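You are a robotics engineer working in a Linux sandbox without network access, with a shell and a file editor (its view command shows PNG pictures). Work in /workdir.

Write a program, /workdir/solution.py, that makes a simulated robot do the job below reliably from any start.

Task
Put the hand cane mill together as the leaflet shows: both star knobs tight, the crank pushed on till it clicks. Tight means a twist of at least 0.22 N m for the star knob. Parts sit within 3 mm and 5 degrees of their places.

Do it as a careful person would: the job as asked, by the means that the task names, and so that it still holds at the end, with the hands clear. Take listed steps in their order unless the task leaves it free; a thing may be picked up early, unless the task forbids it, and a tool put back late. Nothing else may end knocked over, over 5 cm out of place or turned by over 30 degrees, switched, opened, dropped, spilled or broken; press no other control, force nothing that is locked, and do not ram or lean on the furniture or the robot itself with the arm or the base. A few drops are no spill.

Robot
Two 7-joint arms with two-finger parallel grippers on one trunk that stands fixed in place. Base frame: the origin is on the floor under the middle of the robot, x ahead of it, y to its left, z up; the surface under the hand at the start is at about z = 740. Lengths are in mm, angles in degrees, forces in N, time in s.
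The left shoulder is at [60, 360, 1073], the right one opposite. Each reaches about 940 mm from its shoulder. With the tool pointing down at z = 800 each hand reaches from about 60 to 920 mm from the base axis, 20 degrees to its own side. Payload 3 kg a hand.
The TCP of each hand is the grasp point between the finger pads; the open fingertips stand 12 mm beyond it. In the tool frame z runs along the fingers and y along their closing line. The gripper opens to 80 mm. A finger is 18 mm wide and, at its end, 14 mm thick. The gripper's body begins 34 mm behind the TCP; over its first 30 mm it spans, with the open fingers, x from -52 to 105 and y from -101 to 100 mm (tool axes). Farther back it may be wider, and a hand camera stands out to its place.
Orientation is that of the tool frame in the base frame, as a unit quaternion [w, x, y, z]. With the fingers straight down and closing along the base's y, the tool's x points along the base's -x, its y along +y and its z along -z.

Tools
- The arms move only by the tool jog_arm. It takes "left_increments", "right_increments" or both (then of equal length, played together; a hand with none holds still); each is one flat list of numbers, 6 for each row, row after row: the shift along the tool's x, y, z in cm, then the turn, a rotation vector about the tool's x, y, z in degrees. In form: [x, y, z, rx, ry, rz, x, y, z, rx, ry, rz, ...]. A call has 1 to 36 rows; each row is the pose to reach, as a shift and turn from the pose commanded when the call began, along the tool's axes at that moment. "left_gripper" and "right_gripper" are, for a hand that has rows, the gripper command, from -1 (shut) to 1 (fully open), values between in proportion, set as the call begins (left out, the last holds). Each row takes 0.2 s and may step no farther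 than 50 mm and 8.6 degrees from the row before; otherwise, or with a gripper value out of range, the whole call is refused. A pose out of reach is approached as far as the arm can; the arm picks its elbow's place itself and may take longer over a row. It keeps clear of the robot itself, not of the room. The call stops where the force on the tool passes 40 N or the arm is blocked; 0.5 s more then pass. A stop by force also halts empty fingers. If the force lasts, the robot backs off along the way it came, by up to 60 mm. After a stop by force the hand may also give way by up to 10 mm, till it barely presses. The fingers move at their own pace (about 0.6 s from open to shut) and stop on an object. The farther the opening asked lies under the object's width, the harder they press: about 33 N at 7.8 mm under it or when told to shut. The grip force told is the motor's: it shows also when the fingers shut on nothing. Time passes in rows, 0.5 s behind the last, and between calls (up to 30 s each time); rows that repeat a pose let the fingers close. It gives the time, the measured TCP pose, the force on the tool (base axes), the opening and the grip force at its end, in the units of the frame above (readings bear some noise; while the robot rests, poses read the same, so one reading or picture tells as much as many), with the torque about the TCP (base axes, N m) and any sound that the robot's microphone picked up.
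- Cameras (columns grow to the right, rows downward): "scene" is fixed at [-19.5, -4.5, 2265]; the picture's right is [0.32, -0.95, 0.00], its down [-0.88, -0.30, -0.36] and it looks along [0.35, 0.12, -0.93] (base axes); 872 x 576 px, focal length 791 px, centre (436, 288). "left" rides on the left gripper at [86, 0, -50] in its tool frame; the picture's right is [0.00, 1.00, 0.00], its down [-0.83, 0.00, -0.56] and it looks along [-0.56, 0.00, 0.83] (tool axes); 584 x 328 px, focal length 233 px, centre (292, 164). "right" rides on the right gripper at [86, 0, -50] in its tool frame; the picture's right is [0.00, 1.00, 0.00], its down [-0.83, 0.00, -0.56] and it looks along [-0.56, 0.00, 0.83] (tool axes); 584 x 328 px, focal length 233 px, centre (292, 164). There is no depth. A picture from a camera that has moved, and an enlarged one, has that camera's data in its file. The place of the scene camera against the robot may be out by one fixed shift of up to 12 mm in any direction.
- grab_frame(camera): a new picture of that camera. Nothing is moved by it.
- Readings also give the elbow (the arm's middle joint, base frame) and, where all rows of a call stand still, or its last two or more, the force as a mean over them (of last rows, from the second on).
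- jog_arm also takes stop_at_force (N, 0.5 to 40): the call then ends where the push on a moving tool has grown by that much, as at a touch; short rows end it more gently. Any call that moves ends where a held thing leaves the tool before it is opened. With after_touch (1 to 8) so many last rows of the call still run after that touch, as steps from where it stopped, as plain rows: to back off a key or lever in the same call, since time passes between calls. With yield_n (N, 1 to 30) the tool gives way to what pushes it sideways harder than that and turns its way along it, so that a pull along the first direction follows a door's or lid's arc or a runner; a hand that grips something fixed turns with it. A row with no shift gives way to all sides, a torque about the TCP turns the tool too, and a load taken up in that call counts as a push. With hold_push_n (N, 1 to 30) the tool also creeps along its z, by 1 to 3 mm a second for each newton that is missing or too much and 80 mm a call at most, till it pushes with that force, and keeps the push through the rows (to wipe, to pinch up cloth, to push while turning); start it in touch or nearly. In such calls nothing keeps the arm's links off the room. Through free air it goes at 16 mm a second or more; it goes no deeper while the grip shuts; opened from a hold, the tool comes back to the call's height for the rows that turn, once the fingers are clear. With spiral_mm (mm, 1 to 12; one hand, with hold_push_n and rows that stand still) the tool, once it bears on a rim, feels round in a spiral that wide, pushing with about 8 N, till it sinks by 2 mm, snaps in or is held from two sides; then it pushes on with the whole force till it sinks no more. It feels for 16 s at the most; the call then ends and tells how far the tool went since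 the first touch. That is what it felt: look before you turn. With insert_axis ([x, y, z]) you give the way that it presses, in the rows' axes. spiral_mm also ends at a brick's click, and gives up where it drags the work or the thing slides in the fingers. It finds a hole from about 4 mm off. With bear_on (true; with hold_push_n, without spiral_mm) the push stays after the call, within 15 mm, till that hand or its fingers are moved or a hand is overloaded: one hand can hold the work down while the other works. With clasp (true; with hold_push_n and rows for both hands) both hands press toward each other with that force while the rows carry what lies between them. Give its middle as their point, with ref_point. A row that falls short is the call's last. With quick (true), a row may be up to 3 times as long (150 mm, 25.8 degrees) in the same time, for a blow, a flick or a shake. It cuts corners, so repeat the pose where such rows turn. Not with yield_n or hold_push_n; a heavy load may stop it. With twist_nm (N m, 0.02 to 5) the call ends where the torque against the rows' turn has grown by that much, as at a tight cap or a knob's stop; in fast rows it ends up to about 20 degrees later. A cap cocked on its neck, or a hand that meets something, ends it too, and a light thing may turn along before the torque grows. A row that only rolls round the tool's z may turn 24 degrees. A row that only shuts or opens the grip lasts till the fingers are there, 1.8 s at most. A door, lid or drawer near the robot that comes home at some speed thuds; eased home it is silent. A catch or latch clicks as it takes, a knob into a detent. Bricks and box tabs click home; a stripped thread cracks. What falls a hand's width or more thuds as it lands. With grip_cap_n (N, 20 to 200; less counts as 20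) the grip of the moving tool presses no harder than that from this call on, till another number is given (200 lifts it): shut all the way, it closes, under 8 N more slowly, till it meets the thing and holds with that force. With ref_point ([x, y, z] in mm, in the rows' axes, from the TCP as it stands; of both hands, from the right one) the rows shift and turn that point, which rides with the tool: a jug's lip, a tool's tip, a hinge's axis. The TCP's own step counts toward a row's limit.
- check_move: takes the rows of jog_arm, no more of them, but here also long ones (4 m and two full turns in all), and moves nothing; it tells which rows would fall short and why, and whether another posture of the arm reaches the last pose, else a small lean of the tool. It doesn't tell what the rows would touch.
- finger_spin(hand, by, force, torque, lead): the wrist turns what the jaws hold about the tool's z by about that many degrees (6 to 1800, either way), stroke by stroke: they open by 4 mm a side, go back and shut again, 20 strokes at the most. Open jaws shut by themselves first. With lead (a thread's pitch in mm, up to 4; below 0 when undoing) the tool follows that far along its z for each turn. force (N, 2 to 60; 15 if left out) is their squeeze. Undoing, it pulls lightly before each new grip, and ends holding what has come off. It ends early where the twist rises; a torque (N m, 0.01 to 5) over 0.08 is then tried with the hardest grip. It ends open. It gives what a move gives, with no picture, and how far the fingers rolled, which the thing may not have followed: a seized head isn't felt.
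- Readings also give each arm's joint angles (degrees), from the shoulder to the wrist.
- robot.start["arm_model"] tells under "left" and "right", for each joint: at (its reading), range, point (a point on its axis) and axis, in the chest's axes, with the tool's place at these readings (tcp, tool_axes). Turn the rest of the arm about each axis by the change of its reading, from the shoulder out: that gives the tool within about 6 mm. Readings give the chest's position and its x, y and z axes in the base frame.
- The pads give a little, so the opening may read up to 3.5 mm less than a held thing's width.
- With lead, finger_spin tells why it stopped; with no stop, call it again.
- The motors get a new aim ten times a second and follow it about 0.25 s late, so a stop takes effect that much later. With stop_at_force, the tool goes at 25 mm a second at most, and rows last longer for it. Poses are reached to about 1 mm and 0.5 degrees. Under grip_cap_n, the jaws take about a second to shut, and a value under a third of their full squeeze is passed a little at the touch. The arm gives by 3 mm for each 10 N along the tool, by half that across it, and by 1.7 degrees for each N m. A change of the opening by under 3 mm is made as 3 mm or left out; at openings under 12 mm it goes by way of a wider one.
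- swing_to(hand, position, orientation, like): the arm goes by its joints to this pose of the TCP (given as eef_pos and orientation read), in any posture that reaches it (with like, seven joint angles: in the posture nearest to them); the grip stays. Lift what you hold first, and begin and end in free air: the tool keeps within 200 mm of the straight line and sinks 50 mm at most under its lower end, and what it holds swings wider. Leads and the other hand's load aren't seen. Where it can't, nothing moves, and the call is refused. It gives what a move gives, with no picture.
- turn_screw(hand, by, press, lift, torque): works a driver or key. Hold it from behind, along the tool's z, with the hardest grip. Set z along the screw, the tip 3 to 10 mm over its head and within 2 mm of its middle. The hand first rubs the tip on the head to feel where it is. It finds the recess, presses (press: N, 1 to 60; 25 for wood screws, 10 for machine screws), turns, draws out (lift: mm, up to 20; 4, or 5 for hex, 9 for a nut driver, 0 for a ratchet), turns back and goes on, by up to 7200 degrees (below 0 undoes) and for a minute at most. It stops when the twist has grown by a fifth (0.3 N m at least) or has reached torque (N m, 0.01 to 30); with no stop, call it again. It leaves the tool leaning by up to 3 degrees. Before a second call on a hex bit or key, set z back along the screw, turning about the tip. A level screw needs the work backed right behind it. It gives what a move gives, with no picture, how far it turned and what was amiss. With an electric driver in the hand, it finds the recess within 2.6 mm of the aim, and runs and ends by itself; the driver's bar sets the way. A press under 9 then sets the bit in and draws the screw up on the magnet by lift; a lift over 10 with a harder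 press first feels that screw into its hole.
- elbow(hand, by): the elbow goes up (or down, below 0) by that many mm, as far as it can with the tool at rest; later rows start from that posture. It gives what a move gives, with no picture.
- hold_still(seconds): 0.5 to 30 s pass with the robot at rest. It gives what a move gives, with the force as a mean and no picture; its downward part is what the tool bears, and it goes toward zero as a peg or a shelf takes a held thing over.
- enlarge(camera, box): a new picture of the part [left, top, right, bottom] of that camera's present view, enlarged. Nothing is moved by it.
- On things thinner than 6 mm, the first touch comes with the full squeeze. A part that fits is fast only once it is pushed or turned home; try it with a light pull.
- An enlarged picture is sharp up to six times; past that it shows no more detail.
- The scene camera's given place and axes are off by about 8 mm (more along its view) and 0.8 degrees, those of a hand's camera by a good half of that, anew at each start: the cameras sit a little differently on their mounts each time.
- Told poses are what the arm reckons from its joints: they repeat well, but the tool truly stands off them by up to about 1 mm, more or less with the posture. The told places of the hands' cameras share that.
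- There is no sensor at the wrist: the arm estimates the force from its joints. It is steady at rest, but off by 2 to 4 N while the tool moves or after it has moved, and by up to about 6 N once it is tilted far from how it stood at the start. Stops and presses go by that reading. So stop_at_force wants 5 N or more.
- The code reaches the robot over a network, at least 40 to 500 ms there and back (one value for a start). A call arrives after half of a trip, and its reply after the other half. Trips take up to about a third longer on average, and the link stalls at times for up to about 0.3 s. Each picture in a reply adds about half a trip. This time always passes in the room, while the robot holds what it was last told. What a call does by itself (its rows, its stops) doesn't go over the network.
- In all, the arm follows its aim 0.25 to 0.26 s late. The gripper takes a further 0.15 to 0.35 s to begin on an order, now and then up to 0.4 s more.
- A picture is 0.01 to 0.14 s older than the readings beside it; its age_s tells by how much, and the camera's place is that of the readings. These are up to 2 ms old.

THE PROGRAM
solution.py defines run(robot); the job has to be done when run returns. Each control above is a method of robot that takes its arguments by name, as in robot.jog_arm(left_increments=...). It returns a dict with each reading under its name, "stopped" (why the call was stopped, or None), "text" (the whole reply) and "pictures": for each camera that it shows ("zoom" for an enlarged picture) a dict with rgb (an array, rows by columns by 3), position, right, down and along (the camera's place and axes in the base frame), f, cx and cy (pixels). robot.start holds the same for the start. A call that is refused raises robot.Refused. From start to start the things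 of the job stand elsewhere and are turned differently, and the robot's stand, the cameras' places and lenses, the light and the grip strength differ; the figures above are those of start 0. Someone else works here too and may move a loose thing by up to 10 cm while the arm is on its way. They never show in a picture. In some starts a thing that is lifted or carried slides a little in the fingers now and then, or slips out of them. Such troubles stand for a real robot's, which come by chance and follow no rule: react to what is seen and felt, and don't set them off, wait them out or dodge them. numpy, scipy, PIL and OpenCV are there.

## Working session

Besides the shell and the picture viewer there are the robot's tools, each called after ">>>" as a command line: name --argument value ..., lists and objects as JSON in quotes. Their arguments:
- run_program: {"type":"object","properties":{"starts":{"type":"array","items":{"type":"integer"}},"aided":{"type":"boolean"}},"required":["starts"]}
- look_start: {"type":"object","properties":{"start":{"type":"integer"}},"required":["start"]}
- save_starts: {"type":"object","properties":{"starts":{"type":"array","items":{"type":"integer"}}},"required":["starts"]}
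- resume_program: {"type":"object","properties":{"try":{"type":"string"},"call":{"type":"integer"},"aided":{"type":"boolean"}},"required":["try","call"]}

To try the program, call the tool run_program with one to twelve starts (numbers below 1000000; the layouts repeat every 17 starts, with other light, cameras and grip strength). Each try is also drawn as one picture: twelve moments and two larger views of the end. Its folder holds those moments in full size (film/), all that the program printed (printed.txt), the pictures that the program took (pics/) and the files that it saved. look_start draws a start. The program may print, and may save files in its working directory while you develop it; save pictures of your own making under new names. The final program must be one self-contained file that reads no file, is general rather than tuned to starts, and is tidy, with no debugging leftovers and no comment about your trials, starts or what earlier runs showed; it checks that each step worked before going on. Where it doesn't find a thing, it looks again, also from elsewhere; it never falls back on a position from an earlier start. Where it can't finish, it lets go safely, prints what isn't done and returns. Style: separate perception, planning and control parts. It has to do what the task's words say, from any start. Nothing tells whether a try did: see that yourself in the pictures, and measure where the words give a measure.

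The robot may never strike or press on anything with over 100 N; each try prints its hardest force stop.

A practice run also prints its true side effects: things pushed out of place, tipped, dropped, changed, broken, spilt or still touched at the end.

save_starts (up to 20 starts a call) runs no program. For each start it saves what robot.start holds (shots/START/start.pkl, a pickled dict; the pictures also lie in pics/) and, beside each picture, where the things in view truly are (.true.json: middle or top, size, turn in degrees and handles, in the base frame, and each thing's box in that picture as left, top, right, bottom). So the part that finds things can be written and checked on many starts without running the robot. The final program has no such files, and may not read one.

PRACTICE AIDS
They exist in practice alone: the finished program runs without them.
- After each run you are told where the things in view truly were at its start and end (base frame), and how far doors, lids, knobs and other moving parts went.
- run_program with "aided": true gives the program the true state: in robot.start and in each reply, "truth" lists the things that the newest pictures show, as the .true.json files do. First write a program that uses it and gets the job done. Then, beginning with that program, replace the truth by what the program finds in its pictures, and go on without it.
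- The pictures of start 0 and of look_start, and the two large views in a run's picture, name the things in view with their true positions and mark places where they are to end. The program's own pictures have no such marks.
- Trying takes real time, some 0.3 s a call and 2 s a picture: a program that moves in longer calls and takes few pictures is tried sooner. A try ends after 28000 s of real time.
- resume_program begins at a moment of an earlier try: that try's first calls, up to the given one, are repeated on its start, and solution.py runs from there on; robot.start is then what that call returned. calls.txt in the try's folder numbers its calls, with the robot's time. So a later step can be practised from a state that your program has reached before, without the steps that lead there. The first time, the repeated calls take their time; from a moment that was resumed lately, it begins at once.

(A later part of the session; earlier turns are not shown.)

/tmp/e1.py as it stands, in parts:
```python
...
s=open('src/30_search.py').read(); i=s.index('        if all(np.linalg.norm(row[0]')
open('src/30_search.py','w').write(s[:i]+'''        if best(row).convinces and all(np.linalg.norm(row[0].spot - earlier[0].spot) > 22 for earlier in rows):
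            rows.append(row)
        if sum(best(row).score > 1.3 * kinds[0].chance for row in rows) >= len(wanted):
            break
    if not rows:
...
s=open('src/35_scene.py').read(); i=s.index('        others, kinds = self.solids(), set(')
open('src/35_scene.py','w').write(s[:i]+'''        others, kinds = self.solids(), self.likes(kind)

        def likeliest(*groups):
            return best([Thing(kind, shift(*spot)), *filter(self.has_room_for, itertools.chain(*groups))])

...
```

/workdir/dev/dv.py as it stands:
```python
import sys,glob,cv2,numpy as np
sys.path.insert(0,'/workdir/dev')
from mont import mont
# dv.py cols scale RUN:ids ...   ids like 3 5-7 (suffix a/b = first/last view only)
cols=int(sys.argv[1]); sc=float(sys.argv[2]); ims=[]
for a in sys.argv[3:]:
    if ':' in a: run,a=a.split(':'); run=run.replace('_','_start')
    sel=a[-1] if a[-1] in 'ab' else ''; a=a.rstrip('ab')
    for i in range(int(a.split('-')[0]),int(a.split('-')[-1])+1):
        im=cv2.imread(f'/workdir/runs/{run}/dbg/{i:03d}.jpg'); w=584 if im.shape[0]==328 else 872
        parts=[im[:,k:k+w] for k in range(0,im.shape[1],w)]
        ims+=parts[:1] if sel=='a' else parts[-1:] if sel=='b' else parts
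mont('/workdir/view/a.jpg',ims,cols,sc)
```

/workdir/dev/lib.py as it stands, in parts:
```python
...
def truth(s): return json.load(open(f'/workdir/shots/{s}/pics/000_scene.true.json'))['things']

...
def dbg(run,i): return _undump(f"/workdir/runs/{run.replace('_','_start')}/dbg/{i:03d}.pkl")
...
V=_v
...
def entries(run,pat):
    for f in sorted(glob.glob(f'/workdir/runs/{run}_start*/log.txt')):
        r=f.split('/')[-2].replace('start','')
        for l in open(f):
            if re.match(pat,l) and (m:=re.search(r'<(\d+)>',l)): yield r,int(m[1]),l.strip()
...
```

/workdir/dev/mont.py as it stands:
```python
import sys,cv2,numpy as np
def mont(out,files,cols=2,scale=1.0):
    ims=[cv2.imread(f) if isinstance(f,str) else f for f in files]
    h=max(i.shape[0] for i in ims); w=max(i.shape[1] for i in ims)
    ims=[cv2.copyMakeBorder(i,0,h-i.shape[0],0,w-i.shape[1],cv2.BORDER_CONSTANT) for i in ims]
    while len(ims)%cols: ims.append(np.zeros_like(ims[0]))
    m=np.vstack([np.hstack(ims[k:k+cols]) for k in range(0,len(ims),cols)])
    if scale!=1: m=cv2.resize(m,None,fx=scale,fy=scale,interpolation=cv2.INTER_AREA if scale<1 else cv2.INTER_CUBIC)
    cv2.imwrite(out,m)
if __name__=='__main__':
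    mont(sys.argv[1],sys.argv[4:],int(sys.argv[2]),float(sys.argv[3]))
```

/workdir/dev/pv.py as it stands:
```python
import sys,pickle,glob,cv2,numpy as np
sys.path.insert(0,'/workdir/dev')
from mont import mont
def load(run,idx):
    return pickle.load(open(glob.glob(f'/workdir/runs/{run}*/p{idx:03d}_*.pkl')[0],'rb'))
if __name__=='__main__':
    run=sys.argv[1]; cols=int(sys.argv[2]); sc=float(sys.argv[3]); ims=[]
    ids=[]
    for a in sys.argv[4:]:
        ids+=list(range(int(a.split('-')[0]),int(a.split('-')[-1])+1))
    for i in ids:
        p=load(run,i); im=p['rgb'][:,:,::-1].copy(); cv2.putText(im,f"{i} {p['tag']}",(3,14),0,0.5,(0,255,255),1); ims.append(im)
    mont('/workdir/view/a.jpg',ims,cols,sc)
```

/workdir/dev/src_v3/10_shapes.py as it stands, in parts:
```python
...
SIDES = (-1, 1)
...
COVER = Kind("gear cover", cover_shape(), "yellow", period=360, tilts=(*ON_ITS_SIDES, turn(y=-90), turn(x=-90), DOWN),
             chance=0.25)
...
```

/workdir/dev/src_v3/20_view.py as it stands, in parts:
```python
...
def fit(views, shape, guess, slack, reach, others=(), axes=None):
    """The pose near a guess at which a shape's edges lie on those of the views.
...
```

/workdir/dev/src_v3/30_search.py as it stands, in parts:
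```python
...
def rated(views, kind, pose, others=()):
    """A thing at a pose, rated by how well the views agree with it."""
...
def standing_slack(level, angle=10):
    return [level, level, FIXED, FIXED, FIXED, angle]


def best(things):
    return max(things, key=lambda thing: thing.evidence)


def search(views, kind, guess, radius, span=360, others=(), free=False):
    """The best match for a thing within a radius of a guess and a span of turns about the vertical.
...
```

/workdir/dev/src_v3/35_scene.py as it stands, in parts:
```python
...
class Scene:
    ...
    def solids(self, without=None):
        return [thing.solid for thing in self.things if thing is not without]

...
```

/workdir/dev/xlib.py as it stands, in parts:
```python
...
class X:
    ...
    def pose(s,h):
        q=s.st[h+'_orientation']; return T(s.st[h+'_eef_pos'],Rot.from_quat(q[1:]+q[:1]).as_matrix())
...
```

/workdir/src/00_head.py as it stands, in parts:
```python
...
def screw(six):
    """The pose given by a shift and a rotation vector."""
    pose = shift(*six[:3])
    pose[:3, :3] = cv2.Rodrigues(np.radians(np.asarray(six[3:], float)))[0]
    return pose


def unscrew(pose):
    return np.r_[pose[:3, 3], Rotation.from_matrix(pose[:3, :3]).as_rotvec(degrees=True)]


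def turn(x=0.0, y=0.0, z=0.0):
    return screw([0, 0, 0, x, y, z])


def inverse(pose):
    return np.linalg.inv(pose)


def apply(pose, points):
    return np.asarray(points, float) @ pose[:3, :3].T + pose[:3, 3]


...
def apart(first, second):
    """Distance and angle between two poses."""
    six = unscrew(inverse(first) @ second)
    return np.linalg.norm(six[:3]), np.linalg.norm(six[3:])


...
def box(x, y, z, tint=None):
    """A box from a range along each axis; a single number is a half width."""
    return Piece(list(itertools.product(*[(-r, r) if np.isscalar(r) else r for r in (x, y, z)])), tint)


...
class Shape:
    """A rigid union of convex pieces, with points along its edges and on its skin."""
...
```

```bash
cd /workdir && grep -E "grip_cap" runs/029_start*/log.txt runs/028_start[5670]/log.txt| cut -c1-190; sed -n '/TRY/,/SEEN 1/p' runs/029_start8/log.txt | cut -c1-200; dev/py dev/dv.py 2 1 029_8:9 029_8:10 029_8:11 029_8:13
```

```text
runs/029_start14/log.txt:  60 107s l jog_a n1 {'grip_cap_n': 200, 'gripper': -1.0} [794.8 651.8 883.5] F [-2 -0 -1] M [-0.05 -0.12 -0.09] w 71.8 q [-13 62 -17 50 16 70 7] 
runs/029_start16/log.txt:  60 102s l jog_a n1 {'grip_cap_n': 200, 'gripper': -1.0} [701.1 677.4 884.5] F [0 -2 -0] M [0.26 0.04 0.02] w 71.7 q [-23 42 -4 85 3 54 39] 
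runs/029_start2/log.txt:  62 101s l jog_a n1 {'grip_cap_n': 200, 'gripper': -1.0} [836.3 545.7 877.5] F [-1 -1 2] M [0.04 0.03 -0.03] w 32.0 q [-9 66 -11 44 10 72 17] 
runs/029_start2/log.txt:  74 124s l jog_a n1 {'grip_cap_n': 200, 'gripper': -1.0} [484.7 513.3 884.5] F [-0 -1 3] M [0.29 -0.20 -0.03] w 71.8 q [-2 4 -18 147 1 29 -171] 
runs/029_start8/log.txt:  60 108s l jog_a n1 {'grip_cap_n': 200, 'gripper': -1.0} [790.5 638.1 876.2] F [-0 -0 -1] M [-0.07 -0.07 0.06] w 72.0 q [-22 58 1 58 -1 65 -43] 
runs/029_start8/log.txt:  74 135s l jog_a n1 {'grip_cap_n': 200, 'gripper': -1.0} [395.6 603.3 884.9] F [1 1 -3] M [-0.20 0.12 0.09] w 72.7 q [-1 -2 -36 153 -2 29 -181] 
runs/028_start0/log.txt:  62 107s l jog_a n1 {'grip_cap_n': 200, 'gripper': -1.0} [389.8 417.8 876.0] F [-0 0 1] M [-0.05 0.10 0.14] w 71.9 q [-14 -5 4 156 1 47 1] 
runs/028_start0/log.txt:  74 126s l jog_a n1 {'grip_cap_n': 200, 'gripper': -1.0} [473.5 596.5 885.4] F [-2 -0 1] M [-0.28 0.09 0.15] w 71.9 q [-23 7 -6 142 1 31 1] 
runs/028_start5/log.txt:  60 110s l jog_a n1 {'grip_cap_n': 200, 'gripper': -1.0} [723.2 576.6 882.8] F [2 -0 1] M [0.05 -0.08 0.11] w 71.8 q [-22 39 5 91 -4 51 -131] 
runs/028_start6/log.txt:  61 105s l jog_a n1 {'grip_cap_n': 200, 'gripper': -1.0} [720.8 548.0 884.7] F [0 -0 0] M [-0.09 0.04 0.12] w 71.8 q [-6 37 -12 94 9 50 96] 
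runs/028_start7/log.txt:  59 98s l jog_a n1 {'grip_cap_n': 200, 'gripper': -1.0} [689.9 121.0 885.0] F [-1 1 -1] M [-0.19 -0.26 -0.03] w 71.7 q [35 35 -16 98 13 49 -1] 
TRY -1
  85 163s l jog_a n36 {'stop_at_force': 12} [588.3 298.7 901.0] F [-4 5 6] M [-0.35 0.43 0.02] w 72.5 q [11 12 -4 131 3 37 -84] 
  86 165s l jog_a n6 {'stop_at_force': 12} [589.7 298.8 901.0] F [0 1 -2] M [-0.29 -0.02 -0.03] w 72.2 q [11 12 -4 131 2 37 -84] ## {'stopped': "stopped in row 5 (left hand): TOUCH"}
  87 166s l jog_a n3 {'stop_at_force': 8.0} [590.1 298.7 913.0] F [0 -0 -5] M [-0.08 -0.06 -0.22] w 72.2 q [11 11 -4 130 2 38 -83] 
held gear c 0.42 [-0.5 -0.1 0.9 0.0 -2.4 0.3] truth-est [0.8 -0.2 2.6] tilt 3 <10>
remeasure frame True [-0.6 -0.5 -0.0 -0.0 -0.0 0.0]
TRY 1
  89 175s l jog_a n36 {'stop_at_force': 12} [589.5 299.0 901.0] F [0 1 -2] M [-0.13 0.14 0.02] w 72.2 q [12 12 -5 130 -2 37 -80] ## {'stopped': "stopped in row 36 (left hand): TOUCH"}
  90 176s l jog_a n3 {'stop_at_force': 8.0} [589.3 298.8 912.9] F [0 -0 -4] M [-0.02 -0.01 -0.18] w 72.2 q [12 11 -5 130 -2 39 -80] 
held gear c 0.38 [-0.1 0.1 0.1 -0.3 -2.0 0.1] truth-est [0.2 0.5 2.8] tilt 3 <11>
remeasure frame True [-0.5 -0.6 -0.0 -0.0 -0.0 0.0]
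TRY -1
  92 184s l jog_a n36 {'stop_at_force': 12} [589.9 299.4 900.9] F [-2 -0 0] M [-0.18 0.21 -0.11] w 72.0 q [13 13 -6 130 -4 39 -78] ## {'stopped': "stopped in row 36 (left hand): TOUCH"}
  93 186s l jog_a n3 {'stop_at_force': 8.0} [589.8 300.3 911.0] F [1 -0 -5] M [0.04 0.12 -0.26] w 72.0 q [13 11 -6 130 -5 40 -78] 
held gear c 0.38 [-0.1 0.1 -0.1 -0.4 -2.1 -0.1] truth-est [0.9 0.1 2.7] tilt 3 <12>
remeasure frame True [-0.7 -0.6 -0.0 -0.0 -0.0 -0.0]
TRY 1
  95 194s l jog_a n36 {'stop_at_force': 12} [589.4 297.8 896.7] F [0 1 -4] M [-0.05 0.11 -0.13] w 72.0 q [14 13 -6 130 -8 39 -74] 
  96 195s l jog_a n3 {'stop_at_force': 12} [590.2 295.1 894.7] F [1 0 -3] M [-0.01 0.16 -0.04] w 72.0 q [14 14 -6 129 -8 39 -74] 
TUCKED 0 [-0.3 0.0 -1.0 0.1 0.2 -0.1]
held gear c 0.45 [0.5 -0.0 0.3 -0.0 -0.5 0.0] truth-est [0.9 -0.1 2.4] tilt 1 <13>
SEEN 0 [0.6 -0.1 -1.4 -0.0 -0.4 -0.0]
  98 199s l jog_a n14 {'stop_at_force': 8.0} [584.9 303.1 954.2] F [2 -1 -3] M [0.05 0.10 -0.15] w 72.0 q [14 6 -6 129 -8 46 -76] 
  99 202s l jog_a n9 {'stop_at_force': 8.0} [589.6 295.0 911.0] F [2 0 -2] M [-0.10 0.07 0.08] w 72.0 q [14 12 -6 129 -7 41 -74] 
held gear c 0.46 [0.2 -0.0 0.0 -0.1 -0.1 0.2] truth-est [0.6 -0.2 2.3] tilt 1 <14>
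remeasure frame True [-0.8 -0.5 -0.1 -0.0 -0.0 0.0]
TRY -1
  101 210s l jog_a n36 {'stop_at_force': 12} [589.9 299.5 897.8] F [-1 0 -1] M [-0.07 0.27 -0.04] w 72.0 q [14 13 -6 129 -8 40 -74] 
  102 212s l jog_a n4 {'stop_at_force': 12} [590.0 293.9 895.2] F [-2 2 -2] M [-0.05 0.05 -0.07] w 72.0 q [15 14 -6 129 -9 39 -72] 
TUCKED 1 [-0.3 -0.2 -0.8 0.1 0.4 0.3]
held gear c 0.49 [0.1 0.1 0.0 -0.1 -0.6 -0.0] truth-est [0.6 -0.4 2.0] tilt 1 <15>
SEEN 1 [1.0 0.3 -0.9 0.2 -0.1 0.3]
TRY -1
  107 226s l jog_a n36 {'stop_at_force': 12} [589.8 299.3 898.6] F [1 1 -2] M [-0.15 0.14 -0.12] w 72.0 q [14 13 -6 129 -9 40 -73] 
  108 228s l jog_a n5 {'stop_at_force': 12} [590.0 293.7 894.8] F [-0 4 -2] M [-0.05 -0.04 -0.09] w 72.0 q [15 14 -6 129 -10 40 -72] 
TUCKED 2 [0.5 -0.6 -1.1 -0.1 0.1 -0.1]
held gear c 0.48 [0.1 0.1 0.0 -0.2 -0.4 -0.0] truth-est [0.1 -0.5 2.5] tilt 1 <17>
SEEN 2 [0.9 -0.2 -1.5 0.0 -0.2 0.0]
  110 231s l jog_a n13 {'stop_at_force': 8.0} [594.9 302.5 954.3] F [0 0 -3] M [-0.09 -0.01 -0.15] w 72.0 q [14 8 -6 127 -9 48 -74] 
  111 234s l jog_a n9 {'stop_at_force': 8.0} [589.5 293.4 910.4] F [1 -0 -1] M [0.04 0.07 -0.04] w 72.0 q [14 12 -6 129 -10 41 -72] 
held gear c 0.44 [0.0 -0.0 -0.0 0.0 0.0 0.0] truth-est [0.9 0.4 2.6] tilt 1 <18>
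remeasure frame True [-0.5 -0.5 -0.0 -0.0 -0.0 -0.0]
TRY -1
  113 242s l jog_a n36 {'stop_at_force': 12} [590.5 298.7 897.7] F [1 1 -3] M [-0.02 0.06 -0.11] w 72.0 q [14 14 -6 128 -10 41 -72] 
  114 244s l jog_a n5 {'stop_at_force': 12} [588.8 294.1 894.9] F [1 2 -3] M [0.04 0.11 -0.13] w 72.0 q [14 14 -6 129 -10 40 -72] 
TUCKED 3 [0.1 -0.9 -1.0 0.2 0.1 -0.1]
held gear c 0.47 [0.1 0.0 -0.0 -0.1 -0.6 -0.1] truth-est [1.0 0.5 1.9] tilt 1 <19>
SEEN 3 [1.2 -0.9 -0.8 0.3 -0.4 0.0]
  116 246s l jog_a n1 {'gripper': 0.98} [588.8 293.9 894.8] F [0 2 -3] M [-0.07 0.06 -0.12] w 78.9 q [14 14 -6 129 -10 40 -71] 
  117 247s l jog_a n6  [589.6 284.0 965.6] F [2 0 -2] M [-0.02 0.09 -0.18] w 78.9 q [15 7 -5 126 -10 49 -72] 
confirm gear c True 0.44 vis 0.96 [1.1 -0.6 -0.2 -0.1 -0.0 0.0] truth-est [0.3 -1.1 0.3] tilt 0 <20>
  120 251s l jog_a n8  [589.3 284.5 1079.8] F [2 -0 -2] M [0.05 0.17 -0.09] w 78.9 q [13 -3 -5 121 0 62 -80] 
  121 254s l swing n0  [99.9 690.1 1133.2] F [2 0 -1] M [-0.05 0.30 -0.13] w 78.9 q [-83 -42 -0 147 0 74 -23] 
```

View /workdir/view/a.jpg

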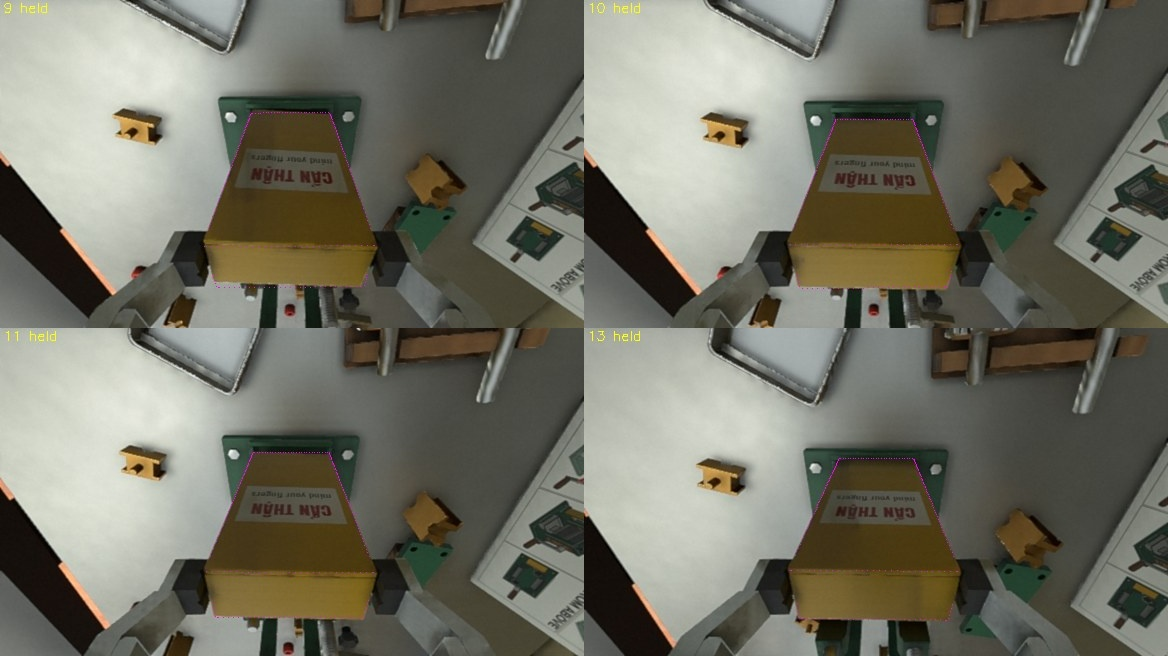

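```bash
cd /workdir && cat > /tmp/t.py <<'EOF'
from lib import *
for run in ('029','028','027'):
  seen=set()
  for r,i,l in entries(run,'held gear'):
    n=sum(1 for x in seen if x[0]==r); seen.add((r,i))
    if n>(7 if r=='029_8' else 1): continue
    views,(th,tool,others)=dbg(r,i)
    out=[]
    for sl,re_ in (([0.4,0.3,0.4,0.4,0.7,0.4],3),([4,0.3,4,1,6,4],2),([4,0.3,4,1,6,4],6)):
        p=fit(views,th.kind.shape,th.pose,sl,re_,others,tool); out.append('%.2f %s'%(rated(views,th.kind,p,others).score,V(unscrew(inverse(tool)@p@inverse(th.pose)@tool))))
    print(r,i,*out[:2],out[2][:4])
EOF
dev/py /tmp/t.py; grep -B8 "74 135s" runs/029_start8/log.txt | cut -c1-200; sed -n '/^class EdgeMatch/,$p' src/20_view.py
```

```text
029_14 5 0.49 [-0.6 0.0 -0.2 -0.1 -0.7 0.0] 0.50 [-1.0 0.0 -0.0 -0.2 -0.5 0.1] 0.50
029_14 6 0.60 [-0.2 -0.0 -0.1 -0.1 0.7 -0.1] 0.61 [-0.6 -0.1 0.1 -0.1 0.9 -0.2] 0.61
029_16 5 0.39 [-0.2 -0.1 0.9 0.2 -0.5 0.0] 0.46 [-1.2 -0.0 1.7 0.2 0.1 -0.1] 0.46
029_16 6 0.49 [-0.3 -0.0 0.2 -0.1 0.6 -0.1] 0.48 [-0.7 -0.0 0.5 -0.1 0.8 -0.2] 0.48
029_2 5 0.72 [-0.3 -0.1 -0.2 0.3 0.1 0.0] 0.73 [-0.9 -0.1 -0.0 0.3 0.4 0.1] 0.71
029_2 7 0.53 [-0.3 0.0 0.3 -0.4 -0.1 0.0] 0.53 [-0.8 0.0 0.6 -0.4 0.1 0.0] 0.53
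029_8 5 0.60 [-0.2 -0.0 0.0 0.1 0.2 -0.1] 0.63 [-1.4 -0.0 0.3 0.0 0.8 -0.7] 0.63
029_8 7 0.42 [-0.3 -0.2 0.1 0.3 -0.4 -0.1] 0.58 [-1.0 0.0 2.1 0.2 0.4 3.7] 0.58
029_8 8 0.45 [-0.2 -0.1 0.1 -0.1 0.6 -0.0] 0.61 [-0.7 0.1 1.8 -0.3 1.0 3.7] 0.61
029_8 9 0.34 [-0.1 -0.1 0.2 -0.0 0.1 -0.1] 0.43 [-0.3 0.1 1.6 -0.2 0.3 3.5] 0.43
029_8 10 0.22 [0.1 0.3 0.4 -0.7 -0.2 -0.1] 0.28 [-2.4 -0.2 0.0 -1.0 1.0 1.3] 0.44
029_8 11 0.38 [-0.1 0.1 0.1 -0.3 -2.0 0.1] 0.42 [0.4 0.2 0.0 -0.4 -2.5 1.4] 0.42
029_8 12 0.38 [-0.1 0.1 -0.1 -0.4 -2.1 -0.1] 0.43 [0.8 0.1 0.1 -0.6 -2.7 0.9] 0.43
029_8 13 0.45 [0.5 -0.0 0.3 -0.0 -0.5 0.0] 0.47 [1.0 0.0 0.1 -0.1 -1.0 0.3] 0.47
028_0 5 0.78 [-0.0 0.0 -0.1 0.1 -0.2 -0.0] 0.76 [0.0 -0.0 -0.1 0.1 -0.2 -0.2] 0.76
028_0 7 0.54 [0.0 -0.0 0.5 0.2 -0.4 -0.0] 0.64 [-1.1 0.0 1.7 0.3 0.6 0.0] 0.64
028_10 5 0.41 [-0.8 0.0 -0.7 -0.3 -0.1 0.0] 0.45 [-1.2 -0.0 -0.7 -0.3 0.1 0.0] 0.45
028_10 6 0.50 [-0.3 -0.1 -0.1 -0.1 0.3 0.1] 0.49 [-0.5 -0.1 -0.0 -0.1 0.4 0.2] 0.49
028_5 5 0.57 [-0.7 0.0 -0.2 0.0 -0.2 0.1] 0.58 [-1.4 0.1 0.0 -0.0 0.3 0.7] 0.58
028_5 6 0.48 [-0.4 -0.1 0.0 -0.1 0.8 0.0] 0.48 [-1.0 -0.0 0.3 -0.1 1.0 0.2] 0.48
028_6 5 0.35 [-0.5 -0.0 0.1 0.0 0.3 -0.1] 0.35 [-1.1 -0.0 0.2 -0.0 0.6 0.3] 0.35
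028_6 6 0.37 [-0.4 -0.0 0.0 -0.1 0.4 0.1] 0.37 [-0.7 0.0 0.1 -0.1 0.6 0.3] 0.37
028_7 5 0.47 [-0.4 0.0 0.7 -0.0 -0.1 -0.0] 0.52 [-1.5 -0.0 1.4 -0.1 0.4 -0.1] 0.52
028_7 6 0.45 [-0.3 -0.1 0.2 -0.1 0.4 0.0] 0.46 [-0.8 -0.1 0.6 -0.1 0.6 -0.0] 0.46
028_8 5 0.56 [-0.4 -0.0 -0.2 0.0 -0.0 -0.0] 0.62 [-1.8 -0.0 0.1 0.0 0.7 -0.3] 0.62
028_8 7 0.41 [-0.2 -0.2 0.1 0.2 -0.5 0.0] 0.52 [-0.6 0.0 1.9 0.1 0.1 4.4] 0.52
027_1 76 0.54 [-0.8 0.1 -0.4 -0.2 0.1 0.0] 0.56 [-1.5 0.0 -0.2 -0.3 0.4 0.2] 0.56
027_1 77 0.51 [-0.3 -0.0 -0.0 -0.1 0.5 0.1] 0.55 [-0.7 -0.0 0.1 -0.1 0.7 0.2] 0.55
027_10 68 0.55 [-0.6 -0.0 -0.3 0.1 0.1 -0.1] 0.55 [-1.2 0.0 -0.2 0.1 0.5 0.3] 0.55
027_10 69 0.52 [-0.4 -0.0 -0.3 -0.1 0.3 0.1] 0.51 [-0.6 -0.0 -0.2 -0.1 0.5 0.2] 0.51
027_11 68 0.54 [0.1 0.4 0.1 0.0 0.1 -0.1] 0.66 [-1.8 -0.0 1.4 0.5 0.4 0.4] 0.66
027_11 70 0.42 [-0.2 -0.1 0.6 0.1 -0.1 -0.1] 0.44 [-0.6 -0.1 0.9 0.1 0.1 -0.3] 0.44
027_3 82 0.73 [-0.1 -0.1 -0.3 0.1 -0.3 -0.0] 0.73 [-0.0 -0.1 -0.4 0.1 -0.3 0.0] 0.71
027_3 84 0.45 [-0.2 -0.3 0.4 -0.1 -0.5 0.2] 0.49 [-0.9 -0.1 1.3 -0.3 -0.0 3.5] 0.49
027_5 101 0.51 [0.1 0.2 0.3 -0.1 1.0 0.0] 0.85 [-2.4 -0.0 2.7 -0.2 0.6 0.2] 0.85
027_5 112 0.56 [-0.3 0.0 -0.5 -0.0 0.3 -0.0] 0.55 [-0.6 -0.0 -0.6 -0.1 0.4 -0.0] 0.55
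027_6 72 0.34 [-0.4 -0.2 -0.0 0.0 -0.1 0.1] 0.44 [-0.9 -0.0 0.1 -0.0 0.2 1.4] 0.41
027_6 73 0.32 [-0.2 -0.1 0.0 -0.2 0.4 0.1] 0.37 [-0.6 0.0 0.0 -0.2 0.6 1.0] 0.37
027_7 26 0.66 [0.1 -0.0 0.6 -0.1 -0.2 -0.0] 0.70 [-0.1 -0.0 0.9 -0.1 -0.1 -0.2] 0.70
027_7 77 0.48 [-0.2 -0.0 0.6 -0.2 -0.2 -0.0] 0.53 [-1.3 -0.0 1.4 -0.2 0.5 0.3] 0.53
027_8 72 0.57 [-0.4 -0.0 -0.2 0.2 0.2 -0.1] 0.58 [-1.2 -0.0 -0.1 0.1 0.6 -0.5] 0.58
027_8 74 0.42 [-0.1 -0.2 0.2 -0.1 -0.6 -0.0] 0.59 [-0.5 -0.0 2.0 -0.3 -0.1 4.1] 0.59
027_9 71 0.45 [-0.8 -0.1 -0.3 -0.2 0.1 -0.0] 0.43 [-1.5 -0.1 -0.0 -0.3 0.5 0.2] 0.43
027_9 72 0.51 [-0.3 -0.1 -0.1 -0.2 0.4 0.1] 0.49 [-0.6 -0.1 -0.0 -0.2 0.6 0.3] 0.49
  65 119s l jog_a n1 {'gripper': 1.0} [390.2 599.9 877.8] F [1 0 -1] M [-0.11 -0.04 0.07] w 80.0 q [-25 -2 -11 155 -1 26 -6] 
  66 121s l jog_a n4  [389.5 599.8 943.1] F [1 1 -3] M [-0.23 0.01 -0.03] w 80.0 q [-26 -12 -10 154 -4 38 -4] 
PLAN gear cover left seat from [390 600] to [590 287 749] cost 7+0 w 72 lean 0
  68 127s l jog_a n24 {'gripper': 1.0} [395.5 603.4 949.5] F [1 0 -2] M [-0.03 0.06 -0.02] w 80.0 q [-5 -13 -32 152 -11 41 -163] 
  69 128s l jog_a n4 {'gripper': 1.0} [396.1 603.5 949.9] F [2 -1 -4] M [0.09 0.13 0.00] w 80.0 q [-3 -14 -34 152 -12 40 -177] 
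  70 129s l elbow n0 {'by': 300} [396.0 603.4 949.9] F [2 -1 -4] M [0.10 0.16 0.00] w 80.0 q [-3 -14 -34 152 -12 40 -177] 
inspect gear c  0.30 [0.5 0.2 -0.0 -0.0 0.0 4.2] truth-est [1.3 0.4 -0.5] tilt 0 <6>
  73 134s l jog_a n15 {'stop_at_force': 8.0} [395.8 603.9 885.3] F [2 1 -2] M [-0.13 0.20 0.15] w 80.0 q [-1 -2 -36 153 -2 29 -181] 
  74 135s l jog_a n1 {'grip_cap_n': 200, 'gripper': -1.0} [395.6 603.3 884.9] F [1 1 -3] M [-0.20 0.12 0.09] w 72.7 q [-1 -2 -36 153 -2 29 -181] 
class EdgeMatch:
    """The edges of a picture that lie near the visible edges of a shape."""

    def __init__(self, view, shape, pose, reach, others=()):
        self.view = view
        self.points, pixels, normals = view.outline(shape, pose, others)
        self.scale = view.scale(self.points)
        flat = (pixels - view.centre) / view.focal
        self.pull = np.c_[normals, -(normals * flat).sum(1)] @ view.pose[:3, :3].T
        self.gaps = self.strengths = np.zeros((len(pixels), 1))
        if len(pixels):
            self._find_peaks(pixels, normals, int(np.clip(reach * self.scale.max(), 3, 60)) + 2)

    def _find_peaks(self, pixels, normals, span):
        steps = np.arange(-span, span + 1)
        lines = pixels[:, None] + steps[:, None] * normals[:, None]
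        tangents = (normals[:, ::-1] * [1, -1])[:, None]
        across, down = (sum(sample(slope, lines + k * tangents) for k in (-2, 0, 2)) / 3 for slope in self.view.slopes)
        nx, ny = normals.astype(np.float32).T[:, :, None, None]
        steep = np.linalg.norm(across * nx + down * ny, axis=2)
        askew = np.linalg.norm(across * ny - down * nx, axis=2)[:, 1:-1]
        before, here, after = steep[:, :-2], steep[:, 1:-1], steep[:, 2:]
        strength = edge_strength(here, askew) * ((here >= before) & (here > after))
        gaps = steps[1:-1] + np.clip((after - before) / (2 * np.maximum(2 * here - before - after, 1e-6)), -1, 1)
        best = np.argsort(-strength, axis=1)[:, :6]
        self.strengths = np.take_along_axis(strength, best, 1)
        self.gaps = np.take_along_axis(gaps, best, 1) / self.scale[:, None]

    def levers(self, pose):
        """How far each edge point moves across its edge for a small screw in the axes of a pose."""
        pull = self.pull @ pose[:3, :3]
        return np.c_[pull, np.radians(np.cross(apply(inverse(pose), self.points), pull))]

    def vote(self, moved, spread):
        """The gap that each point has to close and the weight of that, after it has moved so far."""
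        spread = np.hypot(spread, 0.5 / self.scale)
        odds = self.strengths * np.exp(-0.5 * ((self.gaps - moved[:, None]) / spread[:, None]) ** 2)
        total = odds.sum(1)
        return (odds * self.gaps).sum(1) / (total + 1e-9), total / (total + 0.25) / spread ** 2 / (6 + len(total) / 25)

    def agreement(self):
        """For each point, how well an edge of the picture lies on it, from 0 to 1."""
        spread = np.hypot(0.4, 0.7 / self.scale)[:, None]
        return (self.strengths * np.exp(-0.5 * (self.gaps / spread) ** 2)).max(1) / self.view.clarity


def settle(matches, levers, offset, slack, reach):
    """The step of some parameters that lays the edges on the pictures', held back by their slack."""
    step = np.zeros(len(slack))
    for spread in np.geomspace(max(reach / 2, 0.25), max(reach / 6, 0.2), 8):
        stiffness, force = np.diag(slack ** -2.0), -offset / slack ** 2
        for match, lever in zip(matches, levers):
            gap, weight = match.vote(lever @ step, spread)
            stiffness += lever.T @ (lever * weight[:, None])
            force += lever.T @ (gap * weight)
        step = np.linalg.solve(stiffness, force)
    return step


def narrowing(reach):
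    return [reach / 2 ** k for k in range(5) if reach / 2 ** k > 0.9] + [0.6]


def fit(views, shape, guess, slack, reach, others=(), axes=None):
    """The pose near a guess at which a shape's edges lie on those of the views.

    The slack tells how far the guess may be out along and about its own axes, or the ones given."""
    first = axes = guess if axes is None else axes
    within = inverse(axes) @ guess
    for now in narrowing(reach):
        matches = [EdgeMatch(view, shape, axes @ within, now, others) for view in views]
        levers = [match.levers(axes) for match in matches]
        axes = axes @ screw(settle(matches, levers, unscrew(inverse(first) @ axes), np.array(slack, float), now))
    return axes @ within
```

```bash
cd /workdir && grep -h "inspect gear" runs/02[5789]*/log.txt | awk '{print $4, $10}' | tr -d ']' | tr '\n' ';' | cut -c1-900; grep "inspect gear" runs/027_start3/log.txt; dev/py dev/dv.py 2 1 029_8:6 027_3:83 028_0:6 029_14:4
```

```text
0.65 0.1;0.43 -0.3;0.59 1.0;0.29 0.1;0.63 1.6;0.62 1.6;0.76 0.8;0.59 0.1;0.32 -0.2;0.32 -0.4;0.31 -0.3;0.42 -180.0;0.38 -180.0;0.21 0.0;0.40 -180.0;0.67 0.1;0.55 0.4;0.65 -0.3;0.46 -0.0;0.87 180.0;0.89 -180.0;0.68 -0.0;0.51 2.6;0.52 -0.1;0.53 -0.2;0.41 0.9;0.25 -0.5;0.25 -0.3;0.26 -0.2;0.25 -0.3;0.52 -0.1;0.26 0.3;0.25 0.2;0.25 -0.2;0.26 -0.3;0.52 -0.1;0.25 -0.3;0.25 0.1;0.26 0.2;0.25 -0.1;0.58 0.1;0.55 3.6;0.51 2.7;0.52 0.5;0.26 -0.1;0.40 -0.0;0.43 -0.0;0.78 180.0;0.74 -180.0;0.85 180.0;0.86 -180.0;0.64 -0.0;0.40 -3.1;0.40 -4.0;0.40 -3.7;0.39 4.7;0.44 4.0;0.88 -0.0;0.23 -5.1;0.30 -0.4;0.45 0.6;0.52 0.3;0.46 1.0;0.46 0.3;0.24 -0.3;0.50 -1.1;0.49 -1.7;0.49 -1.2;0.48 -2.6;0.50 -1.7;0.52 -1.0;0.52 -0.7;0.56 -0.1;0.52 -0.5;0.18 -0.3;0.52 -1.2;0.55 -1.6;0.62 0.8;0.63 0.1;0.63 -0.0;0.64 0.2;0.62 -0.5;0.61 -1.6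;0.52 3.1;0.51 1.6;0.53 1.8;0.52 2.5;0.55 2.1;0.56 1.8;0.56 2.5;0.48 -1.1;0.47 1.5;0.
inspect gear c  0.58 [-0.3 -0.2 0.0 -0.0 0.0 0.1] truth-est [-0.1 -0.6 1.7] tilt 0 <81>
inspect gear c  0.55 [0.8 0.7 -0.0 0.0 0.0 3.6] truth-est [-0.3 -0.0 -0.5] tilt 0 <83>
inspect gear c  0.51 [1.0 -0.5 -0.0 0.0 -0.0 2.7] truth-est [-0.4 -0.2 -0.5] tilt 0 <88>
inspect gear c  0.52 [-0.2 0.3 -0.0 0.0 -0.0 0.5] truth-est [-0.0 -0.3 -0.5] tilt 0 <93>
```

View /workdir/view/a.jpg

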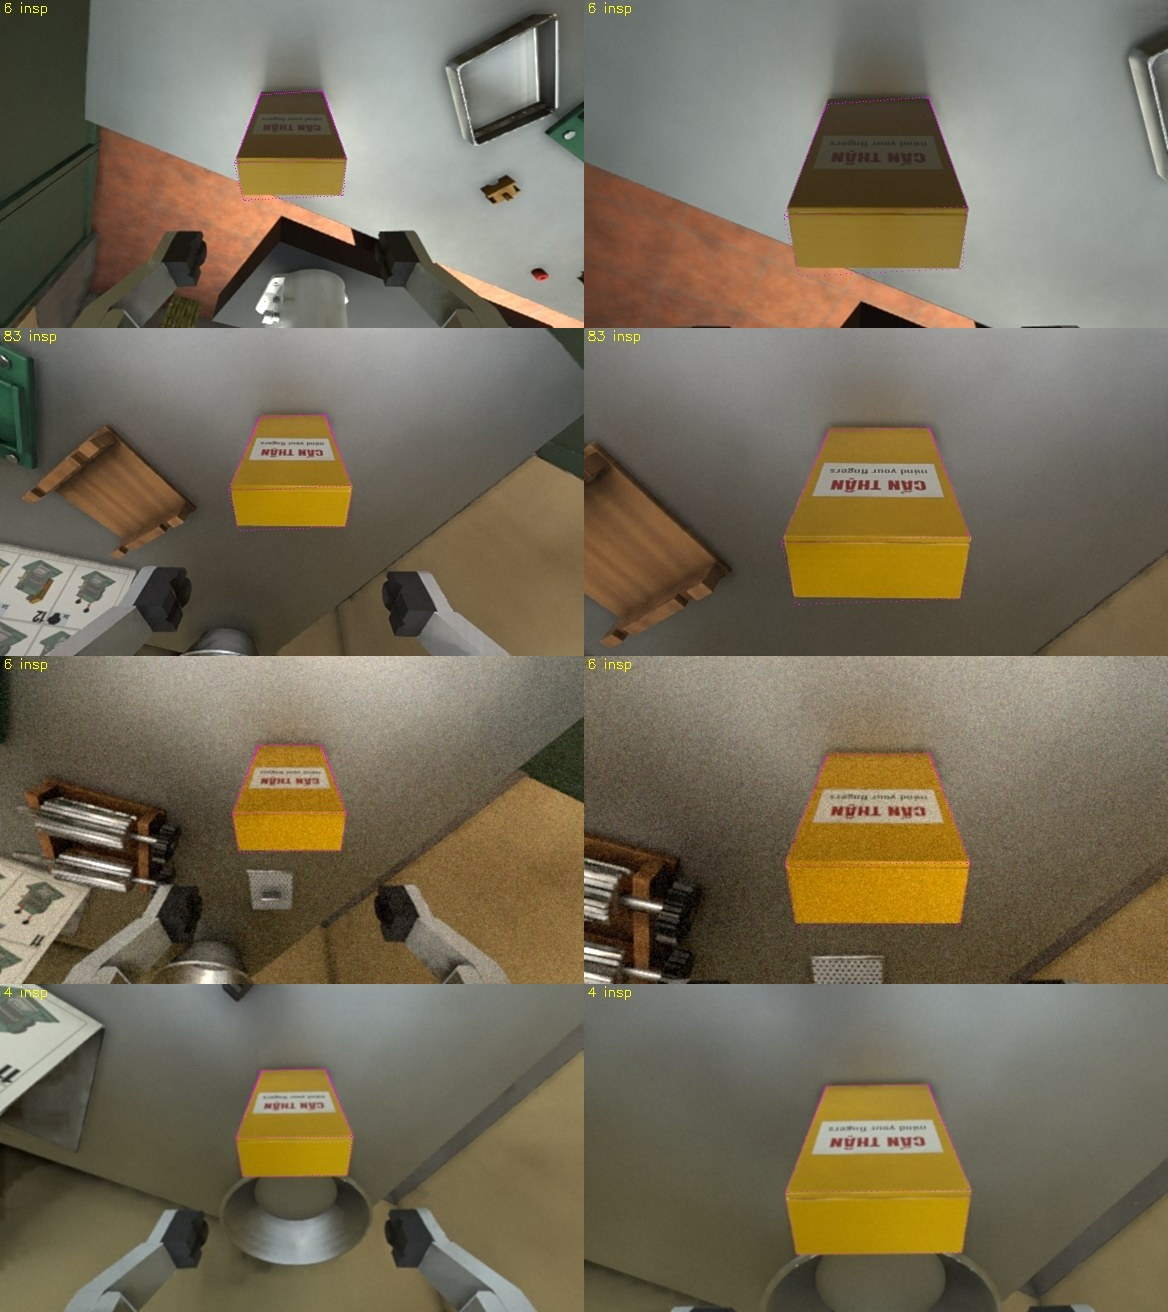

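```bash
cd /workdir && cat > /tmp/t.py <<'EOF'
from lib import *
from scipy.optimize import minimize
data=[]
for run in ('029','028','027','025'):
  seen=set()
  for r,i,l in entries(run,'inspect gear'):
    if r in seen or 'tilt 0' not in l: continue
    seen.add(r); views,(s,th)=dbg(r,i); data.append((r,views,th.pose,s.solids(th)))
def cov(d=16,w=36,h=143,t=2,seam=.15):
    walls = [box((t-d,d), (side * (w-2), side * w), (0, h), "yellow") for side in SIDES]
    return Shape([box((-d, t-d), w, (0, h+seam), "yellow"), box(d, w, (h-2, h), "yellow"), *walls], 2.5)
def score(sh,show=False):
    k=replace(COVER,shape=sh); out=[]
    for j,(r,views,p,o) in enumerate(data):
        q=fit(views,sh,p,standing_slack(5),3,o); out.append(rated(views,k,q,o).score)
        if show: data[j]=(r,views,q,o)
    return np.mean(out)
data=[(r,v,search(v,COVER,p,10,20,o).pose,o) for r,v,p,o in data[::2]]
print(len(data),'old',score(COVER.shape),'seam',score(cov(),True))
for k,vals in dict(d=(15.6,15.8,16.2,16.4),w=(35.4,35.7,36.3),h=(142,142.5,143.5,144),t=(1.5,2.5,3)).items():
    print(k,[(v,round(score(cov(**{k:v})),3)) for v in vals])
EOF
dev/py /tmp/t.py; grep -h -A8 '"gear cover"' shots/0/pics/000_scene.true.json | head -0; dev/py -c "
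from lib import *
print([t for t in truth(0) if 'cover' in t['name']])"
```

```text
13 old 0.5077449583653624 seam 0.4680115280370622
d [(15.6, np.float64(0.485)), (15.8, np.float64(0.481)), (16.2, np.float64(0.448)), (16.4, np.float64(0.43))]
w [(35.4, np.float64(0.492)), (35.7, np.float64(0.492)), (36.3, np.float64(0.414))]
h [(142, np.float64(0.507)), (142.5, np.float64(0.483)), (143.5, np.float64(0.437)), (144, np.float64(0.426))]
t [(1.5, np.float64(0.464)), (2.5, np.float64(0.46)), (3, np.float64(0.47))]
[{'name': 'gear cover', 'centre': [389.0, 418.0, 811.0], 'size': [32.0, 72.0, 143.0], 'yaw': 13.0, 'tilt': 0, 'foot_top_z': [740.0, 883.0], 'box': [276, 290, 326, 334]}]
```

```bash
cd /workdir && sed -i '/^print(len(data)/,$d' /tmp/t.py && cat >> /tmp/t.py <<'EOF'
P=dict(d=15.7,w=35.6,h=142.4,t=2,seam=.15)
for _ in range(2): s0=score(cov(**P),True)
print(s0)
for it in range(2):
  for k,st in dict(h=.4,d=.15,w=.15,t=.4).items():
    c=[(score(cov(**{**P,k:P[k]+j*st})),P[k]+j*st) for j in (-2,-1,0,1)]
    P[k]=max(c)[1]; score(cov(**P),True)
    print(k,[(round(v,2),round(float(s),3)) for s,v in c])
print(P,'noseam',score(cov(**{**P,'seam':0})))
EOF
dev/py /tmp/t.py
```

```text
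0.50331299539426
h [(141.6, 0.444), (142.0, 0.479), (142.4, 0.503), (142.8, 0.514)]
d [(15.4, 0.488), (15.55, 0.501), (15.7, 0.514), (15.85, 0.515)]
w [(35.3, 0.481), (35.45, 0.498), (35.6, 0.515), (35.75, 0.503)]
t [(1.2, 0.514), (1.6, 0.517), (2.0, 0.515), (2.4, 0.502)]
h [(142.0, 0.483), (142.4, 0.492), (142.8, 0.517), (143.2, 0.522)]
d [(15.55, 0.529), (15.7, 0.524), (15.85, 0.522), (16.0, 0.516)]
w [(35.3, 0.483), (35.45, 0.505), (35.6, 0.529), (35.75, 0.515)]
t [(0.8, 0.52), (1.2, 0.518), (1.6, 0.529), (2.0, 0.507)]
{'d': 15.549999999999999, 'w': 35.6, 'h': 143.20000000000002, 't': 1.6, 'seam': 0.15} noseam 0.5604566174585126
```

```bash
cd /workdir && sed -i '/^P=dict/,$d' /tmp/t.py && sed -i 's/in data\[::2\]/in data/' /tmp/t.py && cat >> /tmp/t.py <<'EOF'
for r,i in (('029_8',6),('027_3',83)):
    views,(s,th)=dbg(r,i); data.append((r,views,th.pose,s.solids(th)))
for name,sh in (('old',COVER.shape),('noseam',cov(15.7,35.65,143,1.8,0)),('seam',cov(15.7,35.65,143,1.8))):
    k=replace(COVER,shape=sh); rng=np.random.default_rng(0); E=[[],[]]
    for r,v,p,o in data[::2]+data[-2:]:
        res=[[],[]]
        for n in range(4):
            a=search(v,k,p@screw([*rng.uniform(-3,3,2),0,0,0,rng.uniform(-5,5)]),10,20,o); res[0].append(a)
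            b=best(rated(v,k,fit(v,sh,a.pose@turn(z=z),standing_slack(5),2,o),o) for z in (0,-3,3)); res[1].append(b)
        ref=best(res[0]+res[1]).pose
        for j in (0,1): E[j]+=[apart(ref,x.pose) for x in res[j]]
    print(name,*[f'{np.mean(e,0)} max {np.max(e,0)} n>1deg {(np.array(e)[:,1]>1).sum()}/{len(e)} |' for e in E])
EOF
dev/py /tmp/t.py
```

```text
old [0.06 0.13] max [0.6  3.57] n>1deg 1/64 | [0.02 0.06] max [0.11 0.48] n>1deg 0/64 |
noseam [0.01 0.01] max [0.11 0.05] n>1deg 0/64 | [0.01 0.01] max [0.11 0.05] n>1deg 0/64 |
seam [0.01 0.02] max [0.12 0.09] n>1deg 0/64 | [0.01 0.02] max [0.12 0.1 ] n>1deg 0/64 |
```

```bash
cd /workdir && cat > /tmp/t.py <<'EOF'
from lib import *
def cov(d=16,w=36,h=143,t=2,seam=.15):
    walls = [box((t-d,d), (side * (w-2), side * w), (0, h), "yellow") for side in SIDES]
    return Shape([box((-d, t-d), w, (0, h+seam), "yellow"), box(d, w, (h-2, h), "yellow"), *walls], 2.5)
L=[]
for run in ('029','028','027'):
  seen=set()
  for r,i,l in entries(run,'held gear'):
    n=sum(1 for x in seen if x[0]==r); seen.add((r,i))
    if n>(7 if r=='029_8' else 1) or ' tilt 9' in l: continue
    views,(th,tool,others)=dbg(r,i)
    a,b=[np.array(x.split(),float) for x in re.findall(r'\[(.*?)\]',l)]
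    est=tool@screw(a)@inverse(tool)@th.pose; L.append((r,views,th,tool,others,apply(est,(0,0,71.5))+b))
for name,sh in (('old',COVER.shape),('noseam',cov(15.7,35.65,143,1.8,0)),('seam',cov(15.7,35.65,143,1.8))):
  k=replace(COVER,shape=sh)
  R=[[rated(v,k,fit(v,sh,th.pose,sl,re_,o,tool),o) for sl,re_ in (([0.4,0.3,0.4,0.4,0.7,0.4],3),([4,0.3,4,.4,6,3],2),([4,0.3,4,.4,6,3],6))] for r,v,th,tool,o,t in L]
  for doubt in (1,.08,.03,0):
    E=np.array([t[-1]-apply(max(zip(x,(0,doubt,doubt)),key=lambda e:e[0].score-e[1])[0].pose,(0,0,71.5)) for x,t in zip(R,L)])
    print(name,doubt,E.mean(0),E.std(0),abs(E).max(0))
EOF
dev/py /tmp/t.py
```

```text
old 1 [-0.01  0.51  0.98] [0.59 0.88 0.79] [2.09 3.72 2.75]
old 0.08 [-0.01  0.57  1.25] [0.52 0.59 0.88] [1.26 2.37 2.75]
old 0.03 [-0.04  0.59  1.36] [0.54 0.6  0.81] [1.26 2.37 2.69]
old 0 [-0.05  0.64  1.4 ] [0.54 0.63 0.79] [1.28 2.4  2.69]
noseam 1 [ 0.09 -0.17  0.8 ] [0.54 0.85 0.76] [1.27 3.82 3.07]
noseam 0.08 [ 0.09 -0.21  0.89] [0.55 0.85 0.76] [1.27 3.82 3.07]
noseam 0.03 [ 0.11 -0.2   0.82] [0.55 0.79 0.68] [1.27 3.21 1.89]
noseam 0 [ 0.12 -0.26  0.76] [0.53 0.79 0.73] [1.24 3.21 1.89]
seam 1 [ 0.08 -0.17  0.79] [0.54 0.85 0.77] [1.25 3.85 3.02]
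seam 0.08 [ 0.09 -0.21  0.88] [0.55 0.85 0.77] [1.25 3.85 3.02]
seam 0.03 [ 0.11 -0.21  0.8 ] [0.55 0.82 0.69] [1.25 3.25 1.89]
seam 0 [ 0.13 -0.26  0.75] [0.55 0.83 0.71] [1.25 3.25 1.89]
```

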